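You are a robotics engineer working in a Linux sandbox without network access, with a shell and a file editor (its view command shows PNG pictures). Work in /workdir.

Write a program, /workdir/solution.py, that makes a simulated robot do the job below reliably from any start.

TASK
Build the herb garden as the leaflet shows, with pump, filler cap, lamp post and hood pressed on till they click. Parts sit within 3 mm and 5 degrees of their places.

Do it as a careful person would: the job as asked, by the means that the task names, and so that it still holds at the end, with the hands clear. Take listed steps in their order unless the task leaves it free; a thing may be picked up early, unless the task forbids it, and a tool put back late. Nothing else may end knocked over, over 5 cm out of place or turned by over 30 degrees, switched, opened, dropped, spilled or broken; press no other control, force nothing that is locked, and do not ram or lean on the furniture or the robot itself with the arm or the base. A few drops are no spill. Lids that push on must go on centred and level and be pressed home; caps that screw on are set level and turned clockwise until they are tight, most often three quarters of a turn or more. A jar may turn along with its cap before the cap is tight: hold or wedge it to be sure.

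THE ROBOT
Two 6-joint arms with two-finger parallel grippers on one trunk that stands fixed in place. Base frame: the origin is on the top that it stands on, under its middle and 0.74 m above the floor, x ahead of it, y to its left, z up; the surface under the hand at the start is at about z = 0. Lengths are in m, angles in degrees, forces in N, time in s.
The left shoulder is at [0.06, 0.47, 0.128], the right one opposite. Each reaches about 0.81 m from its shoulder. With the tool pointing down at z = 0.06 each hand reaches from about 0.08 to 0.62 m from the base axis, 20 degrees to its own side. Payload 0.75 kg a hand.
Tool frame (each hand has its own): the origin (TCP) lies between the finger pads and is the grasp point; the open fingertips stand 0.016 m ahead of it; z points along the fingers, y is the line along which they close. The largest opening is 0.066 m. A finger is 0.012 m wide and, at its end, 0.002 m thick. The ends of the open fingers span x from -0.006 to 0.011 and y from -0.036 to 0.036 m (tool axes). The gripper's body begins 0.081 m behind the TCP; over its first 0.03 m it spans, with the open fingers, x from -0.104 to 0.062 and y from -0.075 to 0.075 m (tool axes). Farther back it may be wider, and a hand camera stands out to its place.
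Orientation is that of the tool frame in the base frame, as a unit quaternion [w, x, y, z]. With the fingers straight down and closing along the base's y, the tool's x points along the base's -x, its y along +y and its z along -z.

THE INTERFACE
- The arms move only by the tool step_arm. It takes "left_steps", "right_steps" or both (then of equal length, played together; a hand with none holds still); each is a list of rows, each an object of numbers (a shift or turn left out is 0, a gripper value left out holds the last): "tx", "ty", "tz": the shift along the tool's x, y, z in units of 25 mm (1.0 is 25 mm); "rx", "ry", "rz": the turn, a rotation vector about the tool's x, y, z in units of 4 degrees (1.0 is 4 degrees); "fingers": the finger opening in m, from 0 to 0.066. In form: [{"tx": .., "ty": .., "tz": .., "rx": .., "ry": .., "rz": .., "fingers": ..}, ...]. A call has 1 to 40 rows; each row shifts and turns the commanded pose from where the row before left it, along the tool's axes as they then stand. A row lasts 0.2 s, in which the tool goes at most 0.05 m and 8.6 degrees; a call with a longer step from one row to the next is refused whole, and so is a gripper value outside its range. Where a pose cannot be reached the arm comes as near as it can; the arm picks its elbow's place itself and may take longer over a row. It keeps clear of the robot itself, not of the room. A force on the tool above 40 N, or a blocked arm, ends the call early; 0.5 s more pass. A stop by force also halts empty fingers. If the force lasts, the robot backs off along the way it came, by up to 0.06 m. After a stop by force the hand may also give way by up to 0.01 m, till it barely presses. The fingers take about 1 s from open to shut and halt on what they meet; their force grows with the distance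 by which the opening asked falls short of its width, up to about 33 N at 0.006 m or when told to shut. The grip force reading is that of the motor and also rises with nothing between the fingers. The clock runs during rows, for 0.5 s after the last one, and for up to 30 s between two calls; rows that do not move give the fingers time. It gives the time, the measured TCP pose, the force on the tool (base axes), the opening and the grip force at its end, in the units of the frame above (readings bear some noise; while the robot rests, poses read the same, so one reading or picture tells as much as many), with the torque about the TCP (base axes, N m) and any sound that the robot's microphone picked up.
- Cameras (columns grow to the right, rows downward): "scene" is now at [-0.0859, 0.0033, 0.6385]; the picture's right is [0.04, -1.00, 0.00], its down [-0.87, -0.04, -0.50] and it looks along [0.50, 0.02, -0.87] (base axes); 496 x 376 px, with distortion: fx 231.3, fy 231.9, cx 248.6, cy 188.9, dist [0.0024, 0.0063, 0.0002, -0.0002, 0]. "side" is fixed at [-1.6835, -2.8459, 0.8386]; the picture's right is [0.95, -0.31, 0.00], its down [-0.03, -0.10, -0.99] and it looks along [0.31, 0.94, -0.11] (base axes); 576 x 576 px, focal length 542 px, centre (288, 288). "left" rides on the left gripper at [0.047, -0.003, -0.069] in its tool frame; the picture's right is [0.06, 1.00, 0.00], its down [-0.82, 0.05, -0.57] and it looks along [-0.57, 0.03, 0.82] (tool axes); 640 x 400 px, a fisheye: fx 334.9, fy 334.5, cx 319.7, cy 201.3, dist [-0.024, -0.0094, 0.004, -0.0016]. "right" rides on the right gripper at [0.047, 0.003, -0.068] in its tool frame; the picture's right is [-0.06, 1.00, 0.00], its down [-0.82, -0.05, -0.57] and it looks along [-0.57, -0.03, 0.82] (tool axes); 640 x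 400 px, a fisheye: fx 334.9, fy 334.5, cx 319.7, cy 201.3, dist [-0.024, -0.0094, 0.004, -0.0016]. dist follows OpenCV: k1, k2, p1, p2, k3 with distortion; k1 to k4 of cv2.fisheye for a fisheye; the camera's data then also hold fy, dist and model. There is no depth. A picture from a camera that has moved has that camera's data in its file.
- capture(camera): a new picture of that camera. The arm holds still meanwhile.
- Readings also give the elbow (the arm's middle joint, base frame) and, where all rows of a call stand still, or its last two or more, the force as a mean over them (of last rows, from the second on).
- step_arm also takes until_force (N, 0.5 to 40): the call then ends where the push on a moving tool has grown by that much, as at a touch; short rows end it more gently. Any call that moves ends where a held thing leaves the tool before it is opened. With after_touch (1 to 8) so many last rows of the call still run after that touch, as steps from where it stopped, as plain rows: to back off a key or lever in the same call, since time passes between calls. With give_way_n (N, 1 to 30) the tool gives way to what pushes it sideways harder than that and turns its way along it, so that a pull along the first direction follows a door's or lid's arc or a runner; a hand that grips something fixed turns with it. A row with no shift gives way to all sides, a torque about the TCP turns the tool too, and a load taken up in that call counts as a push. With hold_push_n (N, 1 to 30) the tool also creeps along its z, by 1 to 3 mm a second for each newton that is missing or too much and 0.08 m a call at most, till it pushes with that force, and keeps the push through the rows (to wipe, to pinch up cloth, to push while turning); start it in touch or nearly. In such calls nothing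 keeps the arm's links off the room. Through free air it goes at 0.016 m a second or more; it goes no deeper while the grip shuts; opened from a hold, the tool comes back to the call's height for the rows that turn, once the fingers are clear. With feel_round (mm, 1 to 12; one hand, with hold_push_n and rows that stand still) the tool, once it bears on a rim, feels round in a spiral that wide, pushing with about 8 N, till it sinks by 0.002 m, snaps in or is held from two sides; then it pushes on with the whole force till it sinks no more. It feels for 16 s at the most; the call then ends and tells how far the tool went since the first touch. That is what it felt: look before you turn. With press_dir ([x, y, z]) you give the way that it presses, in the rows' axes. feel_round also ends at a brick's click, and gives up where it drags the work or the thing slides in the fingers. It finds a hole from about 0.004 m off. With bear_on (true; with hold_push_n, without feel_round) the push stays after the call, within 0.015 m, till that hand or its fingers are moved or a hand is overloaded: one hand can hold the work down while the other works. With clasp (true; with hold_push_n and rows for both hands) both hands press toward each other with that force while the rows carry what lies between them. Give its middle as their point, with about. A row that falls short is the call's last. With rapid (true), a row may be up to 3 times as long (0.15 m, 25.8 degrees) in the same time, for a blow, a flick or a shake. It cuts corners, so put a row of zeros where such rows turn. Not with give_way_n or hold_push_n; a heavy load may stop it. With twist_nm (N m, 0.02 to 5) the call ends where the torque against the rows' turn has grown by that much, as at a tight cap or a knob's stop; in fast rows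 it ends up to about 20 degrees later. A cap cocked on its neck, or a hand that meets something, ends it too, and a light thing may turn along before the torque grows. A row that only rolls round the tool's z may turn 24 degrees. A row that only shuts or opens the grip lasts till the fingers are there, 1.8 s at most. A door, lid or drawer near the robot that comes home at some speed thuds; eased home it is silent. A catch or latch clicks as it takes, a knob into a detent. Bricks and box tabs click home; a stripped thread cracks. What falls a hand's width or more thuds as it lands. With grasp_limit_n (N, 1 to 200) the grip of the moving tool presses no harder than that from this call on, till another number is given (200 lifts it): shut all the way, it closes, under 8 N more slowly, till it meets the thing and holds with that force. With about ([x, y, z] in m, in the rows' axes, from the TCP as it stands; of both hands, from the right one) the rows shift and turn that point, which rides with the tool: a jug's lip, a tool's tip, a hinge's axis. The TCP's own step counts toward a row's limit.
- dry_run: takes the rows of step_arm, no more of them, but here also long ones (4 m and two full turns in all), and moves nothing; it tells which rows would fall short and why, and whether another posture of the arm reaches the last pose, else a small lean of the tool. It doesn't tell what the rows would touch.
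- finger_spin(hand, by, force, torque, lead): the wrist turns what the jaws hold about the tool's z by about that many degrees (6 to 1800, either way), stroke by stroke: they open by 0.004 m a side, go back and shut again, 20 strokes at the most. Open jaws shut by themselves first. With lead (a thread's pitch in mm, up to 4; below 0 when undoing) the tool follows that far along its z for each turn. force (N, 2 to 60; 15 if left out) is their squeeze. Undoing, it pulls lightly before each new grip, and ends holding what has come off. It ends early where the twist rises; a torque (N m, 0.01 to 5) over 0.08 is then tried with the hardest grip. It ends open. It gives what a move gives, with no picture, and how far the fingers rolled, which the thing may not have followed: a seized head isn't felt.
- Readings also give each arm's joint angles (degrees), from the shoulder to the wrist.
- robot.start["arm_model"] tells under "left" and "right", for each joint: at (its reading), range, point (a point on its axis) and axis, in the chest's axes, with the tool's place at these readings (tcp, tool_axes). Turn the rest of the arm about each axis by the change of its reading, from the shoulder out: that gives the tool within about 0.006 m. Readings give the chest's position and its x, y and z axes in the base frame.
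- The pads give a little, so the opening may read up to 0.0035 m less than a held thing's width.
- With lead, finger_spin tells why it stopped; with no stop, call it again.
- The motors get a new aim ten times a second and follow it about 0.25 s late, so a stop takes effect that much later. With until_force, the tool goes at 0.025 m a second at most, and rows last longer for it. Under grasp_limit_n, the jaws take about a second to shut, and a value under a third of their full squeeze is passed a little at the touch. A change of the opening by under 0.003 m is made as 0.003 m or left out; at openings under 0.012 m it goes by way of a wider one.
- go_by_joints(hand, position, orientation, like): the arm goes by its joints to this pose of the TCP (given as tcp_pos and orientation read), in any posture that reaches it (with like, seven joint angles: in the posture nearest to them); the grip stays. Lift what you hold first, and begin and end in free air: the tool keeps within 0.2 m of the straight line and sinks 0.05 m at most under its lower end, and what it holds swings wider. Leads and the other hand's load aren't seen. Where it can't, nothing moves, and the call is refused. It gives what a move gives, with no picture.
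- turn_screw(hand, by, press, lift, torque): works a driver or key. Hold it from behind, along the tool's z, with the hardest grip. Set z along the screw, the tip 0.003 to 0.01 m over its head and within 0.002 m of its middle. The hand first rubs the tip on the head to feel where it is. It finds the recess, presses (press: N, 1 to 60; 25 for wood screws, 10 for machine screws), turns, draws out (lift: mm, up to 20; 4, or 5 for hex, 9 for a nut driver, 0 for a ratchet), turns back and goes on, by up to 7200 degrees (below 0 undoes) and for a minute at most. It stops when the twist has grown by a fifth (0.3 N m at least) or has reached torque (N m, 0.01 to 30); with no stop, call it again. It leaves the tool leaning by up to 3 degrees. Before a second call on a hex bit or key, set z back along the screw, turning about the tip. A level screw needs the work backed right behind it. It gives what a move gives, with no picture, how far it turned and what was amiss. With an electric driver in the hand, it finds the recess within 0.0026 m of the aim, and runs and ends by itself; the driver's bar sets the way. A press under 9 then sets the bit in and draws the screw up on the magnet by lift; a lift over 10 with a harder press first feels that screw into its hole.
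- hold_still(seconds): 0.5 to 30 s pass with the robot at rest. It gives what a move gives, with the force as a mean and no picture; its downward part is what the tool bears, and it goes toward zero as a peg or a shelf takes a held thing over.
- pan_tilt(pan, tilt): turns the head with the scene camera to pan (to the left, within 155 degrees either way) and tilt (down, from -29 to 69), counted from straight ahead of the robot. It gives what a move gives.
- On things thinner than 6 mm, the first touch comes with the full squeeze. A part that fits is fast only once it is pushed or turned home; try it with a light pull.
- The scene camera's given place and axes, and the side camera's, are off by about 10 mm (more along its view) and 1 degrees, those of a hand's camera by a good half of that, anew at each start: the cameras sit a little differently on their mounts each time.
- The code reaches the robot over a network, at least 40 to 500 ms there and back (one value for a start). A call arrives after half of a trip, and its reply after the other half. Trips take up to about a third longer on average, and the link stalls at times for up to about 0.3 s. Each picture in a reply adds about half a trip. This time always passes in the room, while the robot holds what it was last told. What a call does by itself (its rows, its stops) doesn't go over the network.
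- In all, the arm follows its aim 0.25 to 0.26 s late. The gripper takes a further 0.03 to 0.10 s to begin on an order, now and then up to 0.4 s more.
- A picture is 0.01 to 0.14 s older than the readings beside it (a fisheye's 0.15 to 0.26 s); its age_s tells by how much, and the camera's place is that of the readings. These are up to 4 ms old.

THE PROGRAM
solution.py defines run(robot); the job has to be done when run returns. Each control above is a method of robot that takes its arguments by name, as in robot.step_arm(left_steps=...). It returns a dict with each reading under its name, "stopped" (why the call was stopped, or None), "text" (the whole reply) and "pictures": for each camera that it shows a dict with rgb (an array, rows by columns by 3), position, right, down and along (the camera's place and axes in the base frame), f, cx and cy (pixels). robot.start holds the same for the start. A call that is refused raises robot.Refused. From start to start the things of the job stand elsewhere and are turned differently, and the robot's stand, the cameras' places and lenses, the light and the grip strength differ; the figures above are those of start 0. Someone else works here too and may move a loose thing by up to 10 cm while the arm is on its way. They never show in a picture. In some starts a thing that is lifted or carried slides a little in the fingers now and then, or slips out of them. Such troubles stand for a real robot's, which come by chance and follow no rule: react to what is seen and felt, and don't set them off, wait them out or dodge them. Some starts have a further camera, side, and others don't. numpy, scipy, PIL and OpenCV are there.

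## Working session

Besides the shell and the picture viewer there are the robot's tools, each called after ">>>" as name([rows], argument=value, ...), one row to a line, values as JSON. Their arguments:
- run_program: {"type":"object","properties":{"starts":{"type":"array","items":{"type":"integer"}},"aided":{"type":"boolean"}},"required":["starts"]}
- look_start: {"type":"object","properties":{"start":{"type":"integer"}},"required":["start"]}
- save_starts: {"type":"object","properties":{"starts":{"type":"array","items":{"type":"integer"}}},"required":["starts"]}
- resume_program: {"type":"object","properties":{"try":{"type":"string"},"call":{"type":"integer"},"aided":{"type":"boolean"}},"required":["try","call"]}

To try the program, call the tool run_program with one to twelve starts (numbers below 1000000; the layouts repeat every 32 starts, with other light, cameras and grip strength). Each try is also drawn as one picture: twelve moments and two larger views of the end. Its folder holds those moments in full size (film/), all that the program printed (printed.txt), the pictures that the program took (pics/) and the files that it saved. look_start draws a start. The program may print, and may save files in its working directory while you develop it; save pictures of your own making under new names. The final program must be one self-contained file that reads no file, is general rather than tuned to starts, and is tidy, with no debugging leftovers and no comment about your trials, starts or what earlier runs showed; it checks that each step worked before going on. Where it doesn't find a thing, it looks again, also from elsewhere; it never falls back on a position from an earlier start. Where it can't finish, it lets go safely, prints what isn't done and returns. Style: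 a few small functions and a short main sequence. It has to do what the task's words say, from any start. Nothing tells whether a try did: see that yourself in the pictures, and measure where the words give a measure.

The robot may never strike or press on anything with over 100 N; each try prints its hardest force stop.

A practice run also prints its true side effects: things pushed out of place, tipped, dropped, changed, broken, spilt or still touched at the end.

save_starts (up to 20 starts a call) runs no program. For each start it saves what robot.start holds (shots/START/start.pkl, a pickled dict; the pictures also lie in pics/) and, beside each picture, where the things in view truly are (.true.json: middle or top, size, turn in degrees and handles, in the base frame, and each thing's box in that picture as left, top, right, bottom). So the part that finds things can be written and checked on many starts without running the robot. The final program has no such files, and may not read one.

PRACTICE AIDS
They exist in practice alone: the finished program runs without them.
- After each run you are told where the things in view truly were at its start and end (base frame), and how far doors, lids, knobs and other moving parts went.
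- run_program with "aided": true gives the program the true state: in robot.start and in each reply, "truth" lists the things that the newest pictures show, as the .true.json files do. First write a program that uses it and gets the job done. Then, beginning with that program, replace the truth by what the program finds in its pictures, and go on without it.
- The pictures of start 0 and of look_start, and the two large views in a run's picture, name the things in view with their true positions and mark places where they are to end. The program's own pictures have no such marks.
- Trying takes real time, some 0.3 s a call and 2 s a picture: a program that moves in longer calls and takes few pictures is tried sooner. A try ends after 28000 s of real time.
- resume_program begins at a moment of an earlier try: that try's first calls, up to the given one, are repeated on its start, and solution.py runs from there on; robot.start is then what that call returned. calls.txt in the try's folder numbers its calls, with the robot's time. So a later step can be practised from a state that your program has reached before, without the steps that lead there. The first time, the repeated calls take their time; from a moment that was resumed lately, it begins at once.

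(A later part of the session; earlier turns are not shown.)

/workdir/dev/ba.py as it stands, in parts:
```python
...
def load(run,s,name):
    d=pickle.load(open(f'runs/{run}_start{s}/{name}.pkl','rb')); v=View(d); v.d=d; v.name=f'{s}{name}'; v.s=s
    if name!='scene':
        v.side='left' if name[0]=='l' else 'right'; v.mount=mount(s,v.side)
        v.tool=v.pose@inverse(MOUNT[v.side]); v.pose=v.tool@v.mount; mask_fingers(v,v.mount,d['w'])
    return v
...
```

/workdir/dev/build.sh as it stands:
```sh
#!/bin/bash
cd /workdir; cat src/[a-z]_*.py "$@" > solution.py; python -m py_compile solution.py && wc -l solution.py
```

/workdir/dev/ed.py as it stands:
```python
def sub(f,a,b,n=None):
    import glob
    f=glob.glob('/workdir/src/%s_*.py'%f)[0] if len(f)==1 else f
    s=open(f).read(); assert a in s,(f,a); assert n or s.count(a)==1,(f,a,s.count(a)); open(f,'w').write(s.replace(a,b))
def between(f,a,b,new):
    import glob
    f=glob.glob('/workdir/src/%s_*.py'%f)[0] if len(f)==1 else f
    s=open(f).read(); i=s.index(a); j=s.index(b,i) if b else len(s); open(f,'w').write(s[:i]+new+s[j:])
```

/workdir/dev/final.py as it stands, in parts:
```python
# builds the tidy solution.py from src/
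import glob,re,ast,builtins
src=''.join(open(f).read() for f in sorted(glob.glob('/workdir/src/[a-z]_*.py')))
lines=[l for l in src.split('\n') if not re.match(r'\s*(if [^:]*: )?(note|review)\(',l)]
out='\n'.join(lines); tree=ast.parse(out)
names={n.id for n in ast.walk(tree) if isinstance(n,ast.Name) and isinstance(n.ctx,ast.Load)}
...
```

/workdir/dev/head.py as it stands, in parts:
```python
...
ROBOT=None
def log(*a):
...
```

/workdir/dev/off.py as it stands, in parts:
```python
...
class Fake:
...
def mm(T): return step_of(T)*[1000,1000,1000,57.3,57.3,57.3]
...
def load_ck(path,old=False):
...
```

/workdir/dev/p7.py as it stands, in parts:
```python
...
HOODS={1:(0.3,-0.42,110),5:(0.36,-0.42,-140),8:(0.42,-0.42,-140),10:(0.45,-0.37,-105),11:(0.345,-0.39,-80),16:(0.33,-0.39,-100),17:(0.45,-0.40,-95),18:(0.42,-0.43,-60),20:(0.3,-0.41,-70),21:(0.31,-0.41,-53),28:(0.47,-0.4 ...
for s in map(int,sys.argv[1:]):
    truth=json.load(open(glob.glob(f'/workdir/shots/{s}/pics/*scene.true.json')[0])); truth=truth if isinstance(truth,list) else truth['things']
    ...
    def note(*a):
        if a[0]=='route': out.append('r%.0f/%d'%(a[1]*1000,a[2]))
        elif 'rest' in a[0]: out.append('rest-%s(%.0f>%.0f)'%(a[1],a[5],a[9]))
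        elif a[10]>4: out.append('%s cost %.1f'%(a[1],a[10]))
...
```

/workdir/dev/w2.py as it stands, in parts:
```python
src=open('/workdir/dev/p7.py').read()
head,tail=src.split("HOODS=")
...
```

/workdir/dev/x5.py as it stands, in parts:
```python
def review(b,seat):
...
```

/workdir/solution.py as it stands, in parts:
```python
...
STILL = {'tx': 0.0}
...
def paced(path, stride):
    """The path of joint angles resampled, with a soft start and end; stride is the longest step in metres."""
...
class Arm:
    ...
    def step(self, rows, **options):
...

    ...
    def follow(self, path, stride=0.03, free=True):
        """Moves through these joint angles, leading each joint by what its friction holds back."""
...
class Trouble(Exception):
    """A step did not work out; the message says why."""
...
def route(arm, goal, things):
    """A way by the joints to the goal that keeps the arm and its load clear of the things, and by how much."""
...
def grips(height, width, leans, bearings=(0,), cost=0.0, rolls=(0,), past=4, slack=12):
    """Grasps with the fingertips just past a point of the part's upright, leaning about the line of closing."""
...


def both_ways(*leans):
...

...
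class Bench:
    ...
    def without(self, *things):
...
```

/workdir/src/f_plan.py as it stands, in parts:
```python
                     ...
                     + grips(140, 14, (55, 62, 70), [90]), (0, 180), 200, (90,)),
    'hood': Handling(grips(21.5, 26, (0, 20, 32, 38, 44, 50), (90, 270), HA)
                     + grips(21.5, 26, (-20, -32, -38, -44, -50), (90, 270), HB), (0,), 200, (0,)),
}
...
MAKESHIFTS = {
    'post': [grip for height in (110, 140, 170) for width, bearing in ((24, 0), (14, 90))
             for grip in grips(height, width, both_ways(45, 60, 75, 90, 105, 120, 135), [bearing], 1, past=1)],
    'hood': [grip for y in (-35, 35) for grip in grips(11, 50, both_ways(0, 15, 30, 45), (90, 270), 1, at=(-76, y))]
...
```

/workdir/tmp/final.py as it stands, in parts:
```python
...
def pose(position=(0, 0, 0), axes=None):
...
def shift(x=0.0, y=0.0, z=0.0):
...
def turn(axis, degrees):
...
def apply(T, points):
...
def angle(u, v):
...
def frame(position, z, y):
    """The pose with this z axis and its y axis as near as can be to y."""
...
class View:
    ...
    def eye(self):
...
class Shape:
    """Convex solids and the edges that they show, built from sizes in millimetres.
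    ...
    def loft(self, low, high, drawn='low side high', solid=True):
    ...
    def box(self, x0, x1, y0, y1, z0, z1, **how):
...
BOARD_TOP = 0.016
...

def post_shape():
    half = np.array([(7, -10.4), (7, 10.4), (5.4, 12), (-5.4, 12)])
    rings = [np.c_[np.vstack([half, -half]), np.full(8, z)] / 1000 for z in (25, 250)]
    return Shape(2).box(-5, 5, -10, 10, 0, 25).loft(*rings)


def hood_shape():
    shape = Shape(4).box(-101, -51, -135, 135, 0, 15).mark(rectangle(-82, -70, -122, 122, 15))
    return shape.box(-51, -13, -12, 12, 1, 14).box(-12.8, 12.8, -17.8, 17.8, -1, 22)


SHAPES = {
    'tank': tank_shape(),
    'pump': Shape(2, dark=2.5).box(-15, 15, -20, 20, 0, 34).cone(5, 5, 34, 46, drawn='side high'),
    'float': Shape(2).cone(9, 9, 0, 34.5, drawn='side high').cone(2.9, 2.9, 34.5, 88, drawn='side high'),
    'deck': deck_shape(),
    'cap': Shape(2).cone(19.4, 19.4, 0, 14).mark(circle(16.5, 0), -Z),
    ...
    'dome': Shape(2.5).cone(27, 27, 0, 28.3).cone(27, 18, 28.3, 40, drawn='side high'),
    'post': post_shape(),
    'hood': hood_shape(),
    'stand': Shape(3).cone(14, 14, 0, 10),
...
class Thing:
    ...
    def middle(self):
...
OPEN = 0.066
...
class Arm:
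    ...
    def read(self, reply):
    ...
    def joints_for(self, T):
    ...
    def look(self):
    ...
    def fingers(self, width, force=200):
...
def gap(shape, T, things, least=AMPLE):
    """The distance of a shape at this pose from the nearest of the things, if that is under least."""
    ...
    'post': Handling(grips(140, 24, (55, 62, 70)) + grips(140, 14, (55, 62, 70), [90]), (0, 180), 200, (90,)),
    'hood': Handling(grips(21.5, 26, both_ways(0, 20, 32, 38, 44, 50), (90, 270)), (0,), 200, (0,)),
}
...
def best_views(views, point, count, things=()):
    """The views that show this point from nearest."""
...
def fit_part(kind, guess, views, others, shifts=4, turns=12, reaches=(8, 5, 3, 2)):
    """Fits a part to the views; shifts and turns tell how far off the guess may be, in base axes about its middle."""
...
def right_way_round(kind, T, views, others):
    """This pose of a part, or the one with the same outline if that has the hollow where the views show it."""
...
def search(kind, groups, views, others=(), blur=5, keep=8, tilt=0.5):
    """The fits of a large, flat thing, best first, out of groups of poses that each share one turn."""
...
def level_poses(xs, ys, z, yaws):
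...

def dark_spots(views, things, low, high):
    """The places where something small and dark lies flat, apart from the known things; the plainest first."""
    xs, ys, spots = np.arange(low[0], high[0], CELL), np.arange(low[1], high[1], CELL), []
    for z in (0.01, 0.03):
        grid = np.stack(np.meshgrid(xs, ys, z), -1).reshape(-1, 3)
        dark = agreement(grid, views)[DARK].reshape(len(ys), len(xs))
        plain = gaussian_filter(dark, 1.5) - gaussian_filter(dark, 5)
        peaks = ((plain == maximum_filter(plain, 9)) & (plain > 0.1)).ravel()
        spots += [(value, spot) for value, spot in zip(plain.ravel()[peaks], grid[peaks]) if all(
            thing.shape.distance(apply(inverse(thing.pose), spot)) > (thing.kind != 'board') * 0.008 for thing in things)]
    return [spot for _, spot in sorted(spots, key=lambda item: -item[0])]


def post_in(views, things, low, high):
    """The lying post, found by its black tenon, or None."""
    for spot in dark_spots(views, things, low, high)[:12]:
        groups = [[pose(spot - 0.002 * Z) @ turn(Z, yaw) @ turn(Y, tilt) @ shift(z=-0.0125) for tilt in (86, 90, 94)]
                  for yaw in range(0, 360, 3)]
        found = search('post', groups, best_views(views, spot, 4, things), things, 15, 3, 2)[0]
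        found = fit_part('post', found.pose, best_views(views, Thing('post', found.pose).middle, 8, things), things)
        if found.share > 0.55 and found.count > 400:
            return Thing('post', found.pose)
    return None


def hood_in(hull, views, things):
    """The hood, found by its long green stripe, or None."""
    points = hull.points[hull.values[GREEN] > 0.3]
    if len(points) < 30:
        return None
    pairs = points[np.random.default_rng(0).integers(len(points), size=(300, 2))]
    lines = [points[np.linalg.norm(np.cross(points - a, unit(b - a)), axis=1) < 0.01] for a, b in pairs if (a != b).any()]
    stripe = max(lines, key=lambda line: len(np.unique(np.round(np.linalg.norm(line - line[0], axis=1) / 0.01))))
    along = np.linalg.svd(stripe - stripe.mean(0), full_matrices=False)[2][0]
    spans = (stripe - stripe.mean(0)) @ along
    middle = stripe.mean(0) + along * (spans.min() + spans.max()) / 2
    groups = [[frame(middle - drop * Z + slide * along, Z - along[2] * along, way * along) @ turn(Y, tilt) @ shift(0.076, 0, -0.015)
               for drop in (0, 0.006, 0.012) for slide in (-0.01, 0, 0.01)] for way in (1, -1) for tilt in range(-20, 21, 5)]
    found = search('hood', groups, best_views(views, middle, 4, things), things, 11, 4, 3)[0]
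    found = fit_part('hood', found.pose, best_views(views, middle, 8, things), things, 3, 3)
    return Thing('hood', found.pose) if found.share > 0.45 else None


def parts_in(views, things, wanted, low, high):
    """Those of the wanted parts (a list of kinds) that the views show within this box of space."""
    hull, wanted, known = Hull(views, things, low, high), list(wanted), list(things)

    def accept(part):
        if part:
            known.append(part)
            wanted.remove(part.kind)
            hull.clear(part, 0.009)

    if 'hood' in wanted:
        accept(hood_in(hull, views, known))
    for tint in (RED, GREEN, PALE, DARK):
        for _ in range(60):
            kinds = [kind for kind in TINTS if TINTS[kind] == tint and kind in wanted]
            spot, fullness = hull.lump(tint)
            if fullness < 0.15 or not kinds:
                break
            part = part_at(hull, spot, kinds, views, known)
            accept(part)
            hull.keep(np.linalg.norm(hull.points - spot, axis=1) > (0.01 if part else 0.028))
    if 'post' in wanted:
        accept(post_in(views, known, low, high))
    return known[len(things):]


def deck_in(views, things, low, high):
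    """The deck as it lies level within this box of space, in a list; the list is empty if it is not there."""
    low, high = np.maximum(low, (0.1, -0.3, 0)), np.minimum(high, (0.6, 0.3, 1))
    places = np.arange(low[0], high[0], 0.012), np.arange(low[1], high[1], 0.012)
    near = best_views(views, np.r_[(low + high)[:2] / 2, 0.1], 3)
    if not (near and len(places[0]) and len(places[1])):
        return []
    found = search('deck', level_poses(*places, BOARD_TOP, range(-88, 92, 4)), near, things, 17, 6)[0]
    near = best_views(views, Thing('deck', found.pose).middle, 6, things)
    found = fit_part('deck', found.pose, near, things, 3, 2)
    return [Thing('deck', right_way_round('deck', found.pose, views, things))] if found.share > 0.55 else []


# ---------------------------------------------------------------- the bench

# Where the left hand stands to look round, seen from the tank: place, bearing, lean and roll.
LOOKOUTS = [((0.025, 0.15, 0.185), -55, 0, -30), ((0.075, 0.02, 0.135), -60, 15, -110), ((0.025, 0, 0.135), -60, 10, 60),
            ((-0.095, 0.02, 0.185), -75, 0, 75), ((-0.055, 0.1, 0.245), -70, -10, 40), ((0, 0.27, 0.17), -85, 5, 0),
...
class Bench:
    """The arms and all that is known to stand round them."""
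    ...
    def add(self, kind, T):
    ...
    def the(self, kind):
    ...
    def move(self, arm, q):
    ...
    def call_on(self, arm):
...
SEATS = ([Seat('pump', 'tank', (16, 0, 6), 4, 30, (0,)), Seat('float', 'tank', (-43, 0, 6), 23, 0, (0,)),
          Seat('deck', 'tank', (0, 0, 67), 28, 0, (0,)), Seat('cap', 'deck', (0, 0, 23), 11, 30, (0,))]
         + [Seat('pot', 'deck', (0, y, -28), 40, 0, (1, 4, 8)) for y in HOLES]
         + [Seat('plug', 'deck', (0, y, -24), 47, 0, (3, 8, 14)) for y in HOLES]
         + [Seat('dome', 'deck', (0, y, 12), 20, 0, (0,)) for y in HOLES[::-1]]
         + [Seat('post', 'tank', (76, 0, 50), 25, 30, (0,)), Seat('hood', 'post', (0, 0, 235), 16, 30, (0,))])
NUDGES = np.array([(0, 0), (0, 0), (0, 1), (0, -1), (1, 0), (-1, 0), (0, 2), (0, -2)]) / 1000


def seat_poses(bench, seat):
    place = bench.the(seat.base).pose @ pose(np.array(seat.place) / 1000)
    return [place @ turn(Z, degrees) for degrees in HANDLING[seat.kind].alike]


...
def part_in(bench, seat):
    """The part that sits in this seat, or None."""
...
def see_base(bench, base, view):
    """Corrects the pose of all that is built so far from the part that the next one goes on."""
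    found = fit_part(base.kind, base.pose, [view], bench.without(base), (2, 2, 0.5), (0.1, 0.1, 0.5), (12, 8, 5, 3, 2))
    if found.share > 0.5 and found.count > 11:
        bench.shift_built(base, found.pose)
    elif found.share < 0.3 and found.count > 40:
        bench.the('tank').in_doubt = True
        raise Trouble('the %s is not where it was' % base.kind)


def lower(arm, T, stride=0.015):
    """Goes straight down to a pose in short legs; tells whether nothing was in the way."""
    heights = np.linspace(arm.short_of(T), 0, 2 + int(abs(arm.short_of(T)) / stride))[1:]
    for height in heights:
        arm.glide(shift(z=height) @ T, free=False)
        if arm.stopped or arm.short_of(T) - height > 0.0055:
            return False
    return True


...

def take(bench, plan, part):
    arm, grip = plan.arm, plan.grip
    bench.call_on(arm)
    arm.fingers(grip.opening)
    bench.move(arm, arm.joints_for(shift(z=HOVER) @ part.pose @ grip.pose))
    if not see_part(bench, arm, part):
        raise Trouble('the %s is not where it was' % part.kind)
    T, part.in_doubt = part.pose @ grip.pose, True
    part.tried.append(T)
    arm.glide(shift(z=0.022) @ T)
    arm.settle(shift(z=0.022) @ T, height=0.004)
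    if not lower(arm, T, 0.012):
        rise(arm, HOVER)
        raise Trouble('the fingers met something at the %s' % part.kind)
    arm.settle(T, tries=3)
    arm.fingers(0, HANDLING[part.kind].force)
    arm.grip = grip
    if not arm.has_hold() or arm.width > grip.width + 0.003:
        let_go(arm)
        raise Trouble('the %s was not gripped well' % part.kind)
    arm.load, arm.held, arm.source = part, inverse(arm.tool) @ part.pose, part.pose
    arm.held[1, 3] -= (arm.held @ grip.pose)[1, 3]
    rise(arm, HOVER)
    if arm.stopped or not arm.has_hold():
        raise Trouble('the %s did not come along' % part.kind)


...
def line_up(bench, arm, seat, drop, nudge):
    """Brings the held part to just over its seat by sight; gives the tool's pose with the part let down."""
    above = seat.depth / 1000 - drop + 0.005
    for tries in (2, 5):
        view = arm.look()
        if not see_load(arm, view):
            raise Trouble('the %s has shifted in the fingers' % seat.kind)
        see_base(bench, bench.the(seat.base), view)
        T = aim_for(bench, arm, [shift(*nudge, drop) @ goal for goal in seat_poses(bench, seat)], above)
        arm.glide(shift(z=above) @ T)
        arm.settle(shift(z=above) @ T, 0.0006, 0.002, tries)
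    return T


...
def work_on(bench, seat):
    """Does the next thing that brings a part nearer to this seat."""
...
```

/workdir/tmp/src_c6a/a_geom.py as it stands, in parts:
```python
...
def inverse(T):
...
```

```bash
cd /workdir && cat > /tmp/e2.py <<'E'
exec(open('/workdir/dev/ed.py').read())
sub('f',"(90, 270), HA)","(90, 270))"); sub('f',"(90, 270), HB)","(90, 270), 1.5)")
between('d','def post_shape','def hood_shape','''def post_ring(z):
    half = np.array([(7, -10.4), (7, 10.4), (5.4, 12), (-5.4, 12)])
    return np.c_[np.vstack([half, -half]), np.full(8, z)] / 1000


''')
sub('d',"    'post': post_shape(),\n","    'post': Shape(2).box(-5, 5, -10, 10, 0, 25).loft(post_ring(25), post_ring(250)),\n    'post top': Shape(1).loft(post_ring(240), post_ring(250), drawn='high'),\n")
between('i','NUDGES =','\n\n\ndef seat_poses',"NUDGES = 0.0013 * np.array([(0, 0), (0, 0), (0, 1), (0, -1), (1, 0), (-1, 0), (1, 1), (-1, -1), (-1, 1), (1, -1), (0, 2), (0, -2)])")
sub('i','def lower(arm, T','''def see_post(bench, plan):
    """Measures the post's top with the empty hand, from where the hood is going to hide it."""
    arm, post = plan.arm, bench.the('post')
    bench.call_on(arm)
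    arm.fingers(OPEN)
    bench.move(arm, arm.joints_for(shift(z=0.022) @ plan.goal @ plan.grip.pose))
    found = fit_part('post top', post.pose, [arm.look()], (), (2, 2, 1), (0.1, 0.1, 1), (16, 12, 8, 5, 3, 2))
    note('post top', found.share, found.count, mm(inverse(post.pose) @ found.pose))
    if found.share > 0.6:
        post.pose = found.pose


def lower(arm, T''')
sub('i',"""        see_base(bench, bench.the(seat.base), view)
""","""        if seat.base != 'post':
            see_base(bench, bench.the(seat.base), view)
""")
sub('i',"""                take(bench, plan, part)
                return put_in""","""                if seat.base == 'post':
                    see_post(bench, plan)
                take(bench, plan, part)
                return put_in""")
sub('i',"found.share > 0.5 and found.count > 11","found.share > 0.5 and found.count > 11")
# fallen long parts
sub('g',"def dark_spots(views, things, low, high):","def dark_spots(views, things, low, high, heights):")
sub('g',"    for z in (0.01, 0.03):\n","    for z in heights:\n")
between('g','def post_in(','def hood_in','''def post_in(views, things, low, high):
    """The post, lying or else leaning, found by its black tenon, or None."""
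    for heights, tilts, rolls in (((0.01, 0.03), (86, 90, 94), [0]), ((0.01, 0.03, 0.07, 0.11, 0.14), range(54, 127, 4), [0, 90])):
        for spot in dark_spots(views, things, low, high, heights)[:12]:
            groups = [[pose(spot - 0.002 * Z) @ turn(Z, yaw) @ turn(Y, tilt) @ turn(Z, roll) @ shift(z=-0.0125) for tilt in tilts]
                      for yaw in range(0, 360, 3) for roll in rolls]
            found = search('post', groups, best_views(views, spot, 4, things), things, 15, 3, 2)[0]
            found = fit_part('post', found.pose, best_views(views, Thing('post', found.pose).middle, 8, things), things)
            note('post?', spot * 1000, found.share, found.count)
            if found.share > 0.55 and found.count > 400:
                return Thing('post', found.pose)
    return None


''')
between('g',"    groups = [[frame(middle - drop","def parts_in",'''    for tilts in (range(-20, 21, 5), range(-100, 101, 5)):
        groups = [[frame(middle - drop * Z + slide * along, Z - along[2] * along, way * along) @ turn(Y, tilt) @ shift(0.076, 0, -0.015)
                   for drop in (0, 0.006, 0.012) for slide in (-0.01, 0, 0.01)] for way in (1, -1) for tilt in tilts]
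        found = search('hood', groups, best_views(views, middle, 4, things), things, 11, 4, 3)[0]
        found = fit_part('hood', found.pose, best_views(views, middle, 8, things), things, 3, 3)
        if found.share > 0.45:
            return Thing('hood', found.pose)
    return None


''')
between('g',"def deck_in(",None,'''def deck_in(views, things, low, high):
    """The deck within this box of space, lying level or else leaning on the tank, in a list; empty if it is not there."""
    low, high = np.maximum(low, (0.1, -0.3, 0)), np.minimum(high, (0.6, 0.3, 1))
    xs, ys = np.arange(low[0], high[0], 0.012), np.arange(low[1], high[1], 0.012)
    near = best_views(views, np.r_[(low + high)[:2] / 2, 0.1], 3)
    if not (near and len(xs) and len(ys)):
        return []
    places = np.array([shift(x, y, z) for x in xs for y in ys if abs(y) < 0.13 for z in np.arange(0.03, 0.11, 0.012)] or [shift()])
    leaning = (places @ turn(Z, yaw) @ turn(Y, tilt) for yaw in range(-16, 17, 4) for tilt in range(-70, 71, 7))
    for groups, tilt in ((level_poses(xs, ys, BOARD_TOP, range(-88, 92, 4)), 0.5), (leaning, 4)):
        found = search('deck', groups, near, things, 17, 6, tilt)[0]
        found = fit_part('deck', found.pose, best_views(views, Thing('deck', found.pose).middle, 6, things), things, 3, 2)
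        note('deck?', found.share, found.count, mm(found.pose))
        if found.share > 0.55:
            return [Thing('deck', right_way_round('deck', found.pose, views, things))]
    return []
''')
E
python /tmp/e2.py && python dev/final.py && cat > dev/y3.py <<'E'
# planner coverage for long parts lying anywhere
exec(open('/workdir/dev/p7.py').read().split('for s in map')[0])
kind=sys.argv[1]; rng=np.random.default_rng(int(sys.argv[2])); N=int(sys.argv[3])
def scene():
    b=Bench(Fake(4)); tank=b.add('tank',shift(0.2557,-0.001,BOARD_TOP)); b.built={tank:None}
    b.add('board',tank.pose@shift(0.0902,-0.0053,-BOARD_TOP)); b.add('leaflet',shift(0.52,0,0))
    for seat in SEATS:
        if seat.kind==kind: return b,seat
        p=b.add(seat.kind,np.eye(4)); p.pose=seat_poses(b,seat)[0]; b.built[p]=seat
k=0
while k<N:
    b,seat=scene(); x,y,yaw=rng.uniform(0.05,0.5),rng.uniform(-0.42,0.15),rng.uniform(0,360)
    if kind=='deck': x,y,yaw=rng.uniform(0.28,0.46),rng.uniform(-0.03,0.03),rng.uniform(-10,10)
    c=Thing(kind,np.eye(4)).centre
    R=turn(Y,90) if kind=='post' else turn(Y,rng.choice([0,0,20,35,50])) if kind=='deck' else np.eye(4)
    T=shift(x,y,0.2)@turn(Z,yaw)@R@pose(-c)
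    while gap(SHAPES[kind],T,b.things)>0.0005: T=shift(z=-0.001)@T
    low=apply(T,SHAPES[kind].skin)[:,2].min()
    if kind!='deck' and low>0.02 or low>0.12: continue
    if k==0 and kind=='hood': T=load_ck('021_start101/ck_s15.pkl'); T=inverse(T.the('tank').pose)@T.the('hood').pose; T=b.the('tank').pose@T
    k+=1; part=b.add(kind,T); out=[]; t0=time.process_time()
    def note(*a):
        if a[0]=='route': out.append('r%.0f/%d'%(a[1]*1000,a[2]))
        elif 'rest' in a[0]: out.append('rest(%s %.1f)'%(a[6],a[7]))
        else: out.append('put(%s %.1f)'%(a[9],a[10]))
    see_post=lambda *a:None
    for j in range(4):
        try: work_on(b,seat)
        except Trouble as e: out.append('!!'+str(e)); break
        if part_in(b,seat): break
    else: out.append('!!loop')
    print(kind,Thing(kind,T).middle.round(3)*1000,'yaw %.0f tilt %.0f'%(yaw,angle(T[:3,2],Z)),'%.0fs'%(time.process_time()-t0),*out,flush=True)
E
(timeout 550 python dev/y3.py hood 0 24 > tmp/y3h.txt 2>&1 & timeout 550 python dev/y3.py post 0 24 > tmp/y3p.txt 2>&1; wait); cat tmp/y3h.txt tmp/y3p.txt
```

```text
undefined set()
unused {None}
long [(985, 131), (1169, 133), (1253, 131), (1276, 136), (1318, 131), (1532, 131), (1723, 133)]
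1875 lines
hood [128.  -3.  21.] yaw 1 tilt 9 3s rest(right 2.2) r12/3 put(right 1.8)
hood [ 436. -401.   28.] yaw 263 tilt 0 1s rest(right 0.7) put(right 1.8)
hood [ 317. -227.   28.] yaw 141 tilt 0 1s rest(right 2.5) put(right 1.8)
hood [ 451. -291.   28.] yaw 224 tilt 0 1s put(right 2.0)
hood [ 408. -289.   28.] yaw 19 tilt 0 1s put(right 1.8)
hood [ 232. -307.   28.] yaw 33 tilt 0 1s put(right 1.9)
hood [ 97. -61.  12.] yaw 334 tilt 0 1s put(right 3.3) r12/6
hood [ 469. -354.   28.] yaw 262 tilt 0 1s put(right 3.1)
hood [467. 132.  28.] yaw 5 tilt 0 1s put(left 2.9)
hood [439. 139.  28.] yaw 345 tilt 0 1s put(right 2.8) r12/4
hood [ 303. -272.   28.] yaw 87 tilt 0 1s put(right 1.8)
hood [ 450. -291.   28.] yaw 45 tilt 0 1s put(right 1.9)
hood [  54. -212.   12.] yaw 28 tilt 0 1s put(right 2.3) r12/4
hood [ 344. -264.   28.] yaw 253 tilt 0 1s put(right 2.0) r12/4
hood [ 475. -348.   28.] yaw 311 tilt 0 1s put(right 2.0)
hood [  77. -203.   27.] yaw 155 tilt 0 2s put(right 2.0) r12/6 r12/5
hood [ 437. -279.   28.] yaw 51 tilt 0 1s put(right 1.9) r12/3
hood [ 310. -309.   28.] yaw 189 tilt 0 1s put(right 3.4) r12/4
hood [ 286. -369.   28.] yaw 353 tilt 0 1s put(right 1.9)
hood [ 307. -416.   27.] yaw 278 tilt 0 1s rest(right 0.8) put(right 1.8)
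hood [ 130. -199.   28.] yaw 23 tilt 0 1s put(right 2.2)
hood [ 377. -370.   28.] yaw 142 tilt 0 1s put(right 1.8)
hood [ 443. -151.   28.] yaw 329 tilt 0 1s put(right 2.0)
hood [ 414. -141.   28.] yaw 356 tilt 0 1s put(right 1.9)
post [ 337. -266.   23.] yaw 15 tilt 90 1s rest(right 3.0) put(right 3.8)
post [57. 44.  7.] yaw 329 tilt 90 0s !!the post cannot be reached
post [ 436. -401.   23.] yaw 263 tilt 90 1s put(right 3.9)
post [106. -38.  21.] yaw 233 tilt 90 2s rest(right 3.9) r12/4 put(right 3.8)
post [ 327. -201.   23.] yaw 359 tilt 90 1s put(right 4.0)
post [ 360. -198.   23.] yaw 49 tilt 90 1s rest(right 3.0) put(right 3.8)
post [88. 55.  7.] yaw 283 tilt 90 0s !!the post cannot be reached
post [ 201. -334.   23.] yaw 162 tilt 90 1s put(right 5.8)
post [ 408. -289.   23.] yaw 19 tilt 90 1s rest(right 3.0) put(right 3.8)
post [ 232. -307.   23.] yaw 33 tilt 90 1s rest(right 3.1) put(right 3.8)
post [ 311. -250.   23.] yaw 242 tilt 90 1s put(right 4.0)
post [ 477. -158.   23.] yaw 273 tilt 90 1s put(right 3.9)
post [ 469. -354.   23.] yaw 262 tilt 90 1s put(right 3.9)
post [ 420. -146.   23.] yaw 84 tilt 90 0s put(right 4.1)
post [411. 106.  23.] yaw 96 tilt 90 1s put(left 3.9)
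post [ 205. -175.   23.] yaw 348 tilt 90 0s !!the post cannot be reached
post [ 414. -101.   23.] yaw 104 tilt 90 0s put(right 4.1)
post [ 420. -183.   23.] yaw 299 tilt 90 1s put(right 3.9)
post [  54. -212.    7.] yaw 28 tilt 90 1s put(right 4.0)
post [ 344. -264.   23.] yaw 253 tilt 90 1s put(right 4.0)
post [ 475. -348.   23.] yaw 311 tilt 90 1s put(right 3.9)
post [  77. -203.   21.] yaw 155 tilt 90 2s put(right 1.8) r12/4 r12/5
post [ 189. -266.   23.] yaw 311 tilt 90 1s put(right 4.0)
post [ 447. -129.   23.] yaw 124 tilt 90 1s put(right 4.0)
```

```bash
cd /workdir && cat > /tmp/e3.py <<'E'
exec(open('/workdir/dev/ed.py').read())
sub('f',"""[grip for height in (110, 140, 170) for width, bearing in ((24, 0), (14, 90))
             for grip in grips(height, width, both_ways(45, 60, 75, 90, 105, 120, 135), [bearing], 1, past=1)],""",
"""[grip for height in range(50, 231, 30) for width, bearing in ((24, 0), (14, 90))
             for grip in grips(height, width, both_ways(*range(45, 136, 15)), [bearing], 1 + abs(height - 140) / 30, past=1)],""")
E
python /tmp/e3.py; timeout 550 python dev/y3.py post 0 17 | grep -n -E "!!|57\.|88\.|205\."
cat > dev/x7.py <<'E'
DROPS={112:dict(deck=0.3,pot=0.8,hood=0.5),113:dict(deck=0.55,plug=0.9,hood=0.8),114:dict(deck=0.8,dome=0.9,post=0.3),115:dict(pump=0.9,cap=0.9,post=0.6),
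117:dict(float=0.9,pot=0.95,post=0.9),118:dict(pump=0.6,plug=0.6,hood=0.3),119:dict(float=0.6,dome=0.5,hood=0.95),120:dict(cap=0.6,pot=0.5,post=0.45),
121:dict(deck=0.95,plug=0.97,hood=0.65),122:dict(pump=0.97,dome=0.97,post=0.75),123:dict(float=0.97,cap=0.97,hood=0.15),125:dict(deck=0.42,pot=0.65,post=0.15)}
MINE=dict(DROPS.get(int(os.getcwd().split('start')[-1]),{}))
_put_in=put_in
def put_in(b,plan,seat,drop):
    arm=plan.arm; ROBOT.cap=1400
    if seat.kind in MINE:
        f=MINE.pop(seat.kind); q=arm.joints_for(shift(z=seat.depth/1000-drop+0.02)@plan.goal@inverse(arm.held))
        path,room=route(arm,q,b.without(arm.load)); path=paced([arm.q]+path,0.01); arm.follow(path[:max(1,int(f*len(path)))],room+0.008)
        log('TESTDROP',seat.kind,f,arm.load.middle*1000); arm.fingers(OPEN); arm.step([STILL]*3); arm.fingers(0); arm.stopped='test'
        raise Trouble('test drop')
    _put_in(b,plan,seat,drop)
E
dev/build.sh dev/head.py dev/aid.py dev/x5.py dev/x7.py; python -c "import ast;ast.parse(open('solution.py').read())"
```

```text
2:post [57. 44.  7.] yaw 329 tilt 90 3s rest(left 5.0) r12/4 put(left 3.8)
7:post [88. 55.  7.] yaw 283 tilt 90 2s rest(left 5.8) r12/3 put(left 3.8)
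16:post [ 205. -175.   23.] yaw 348 tilt 90 2s rest(right 4.8) r12/4 put(right 3.8)
2006 solution.py
```

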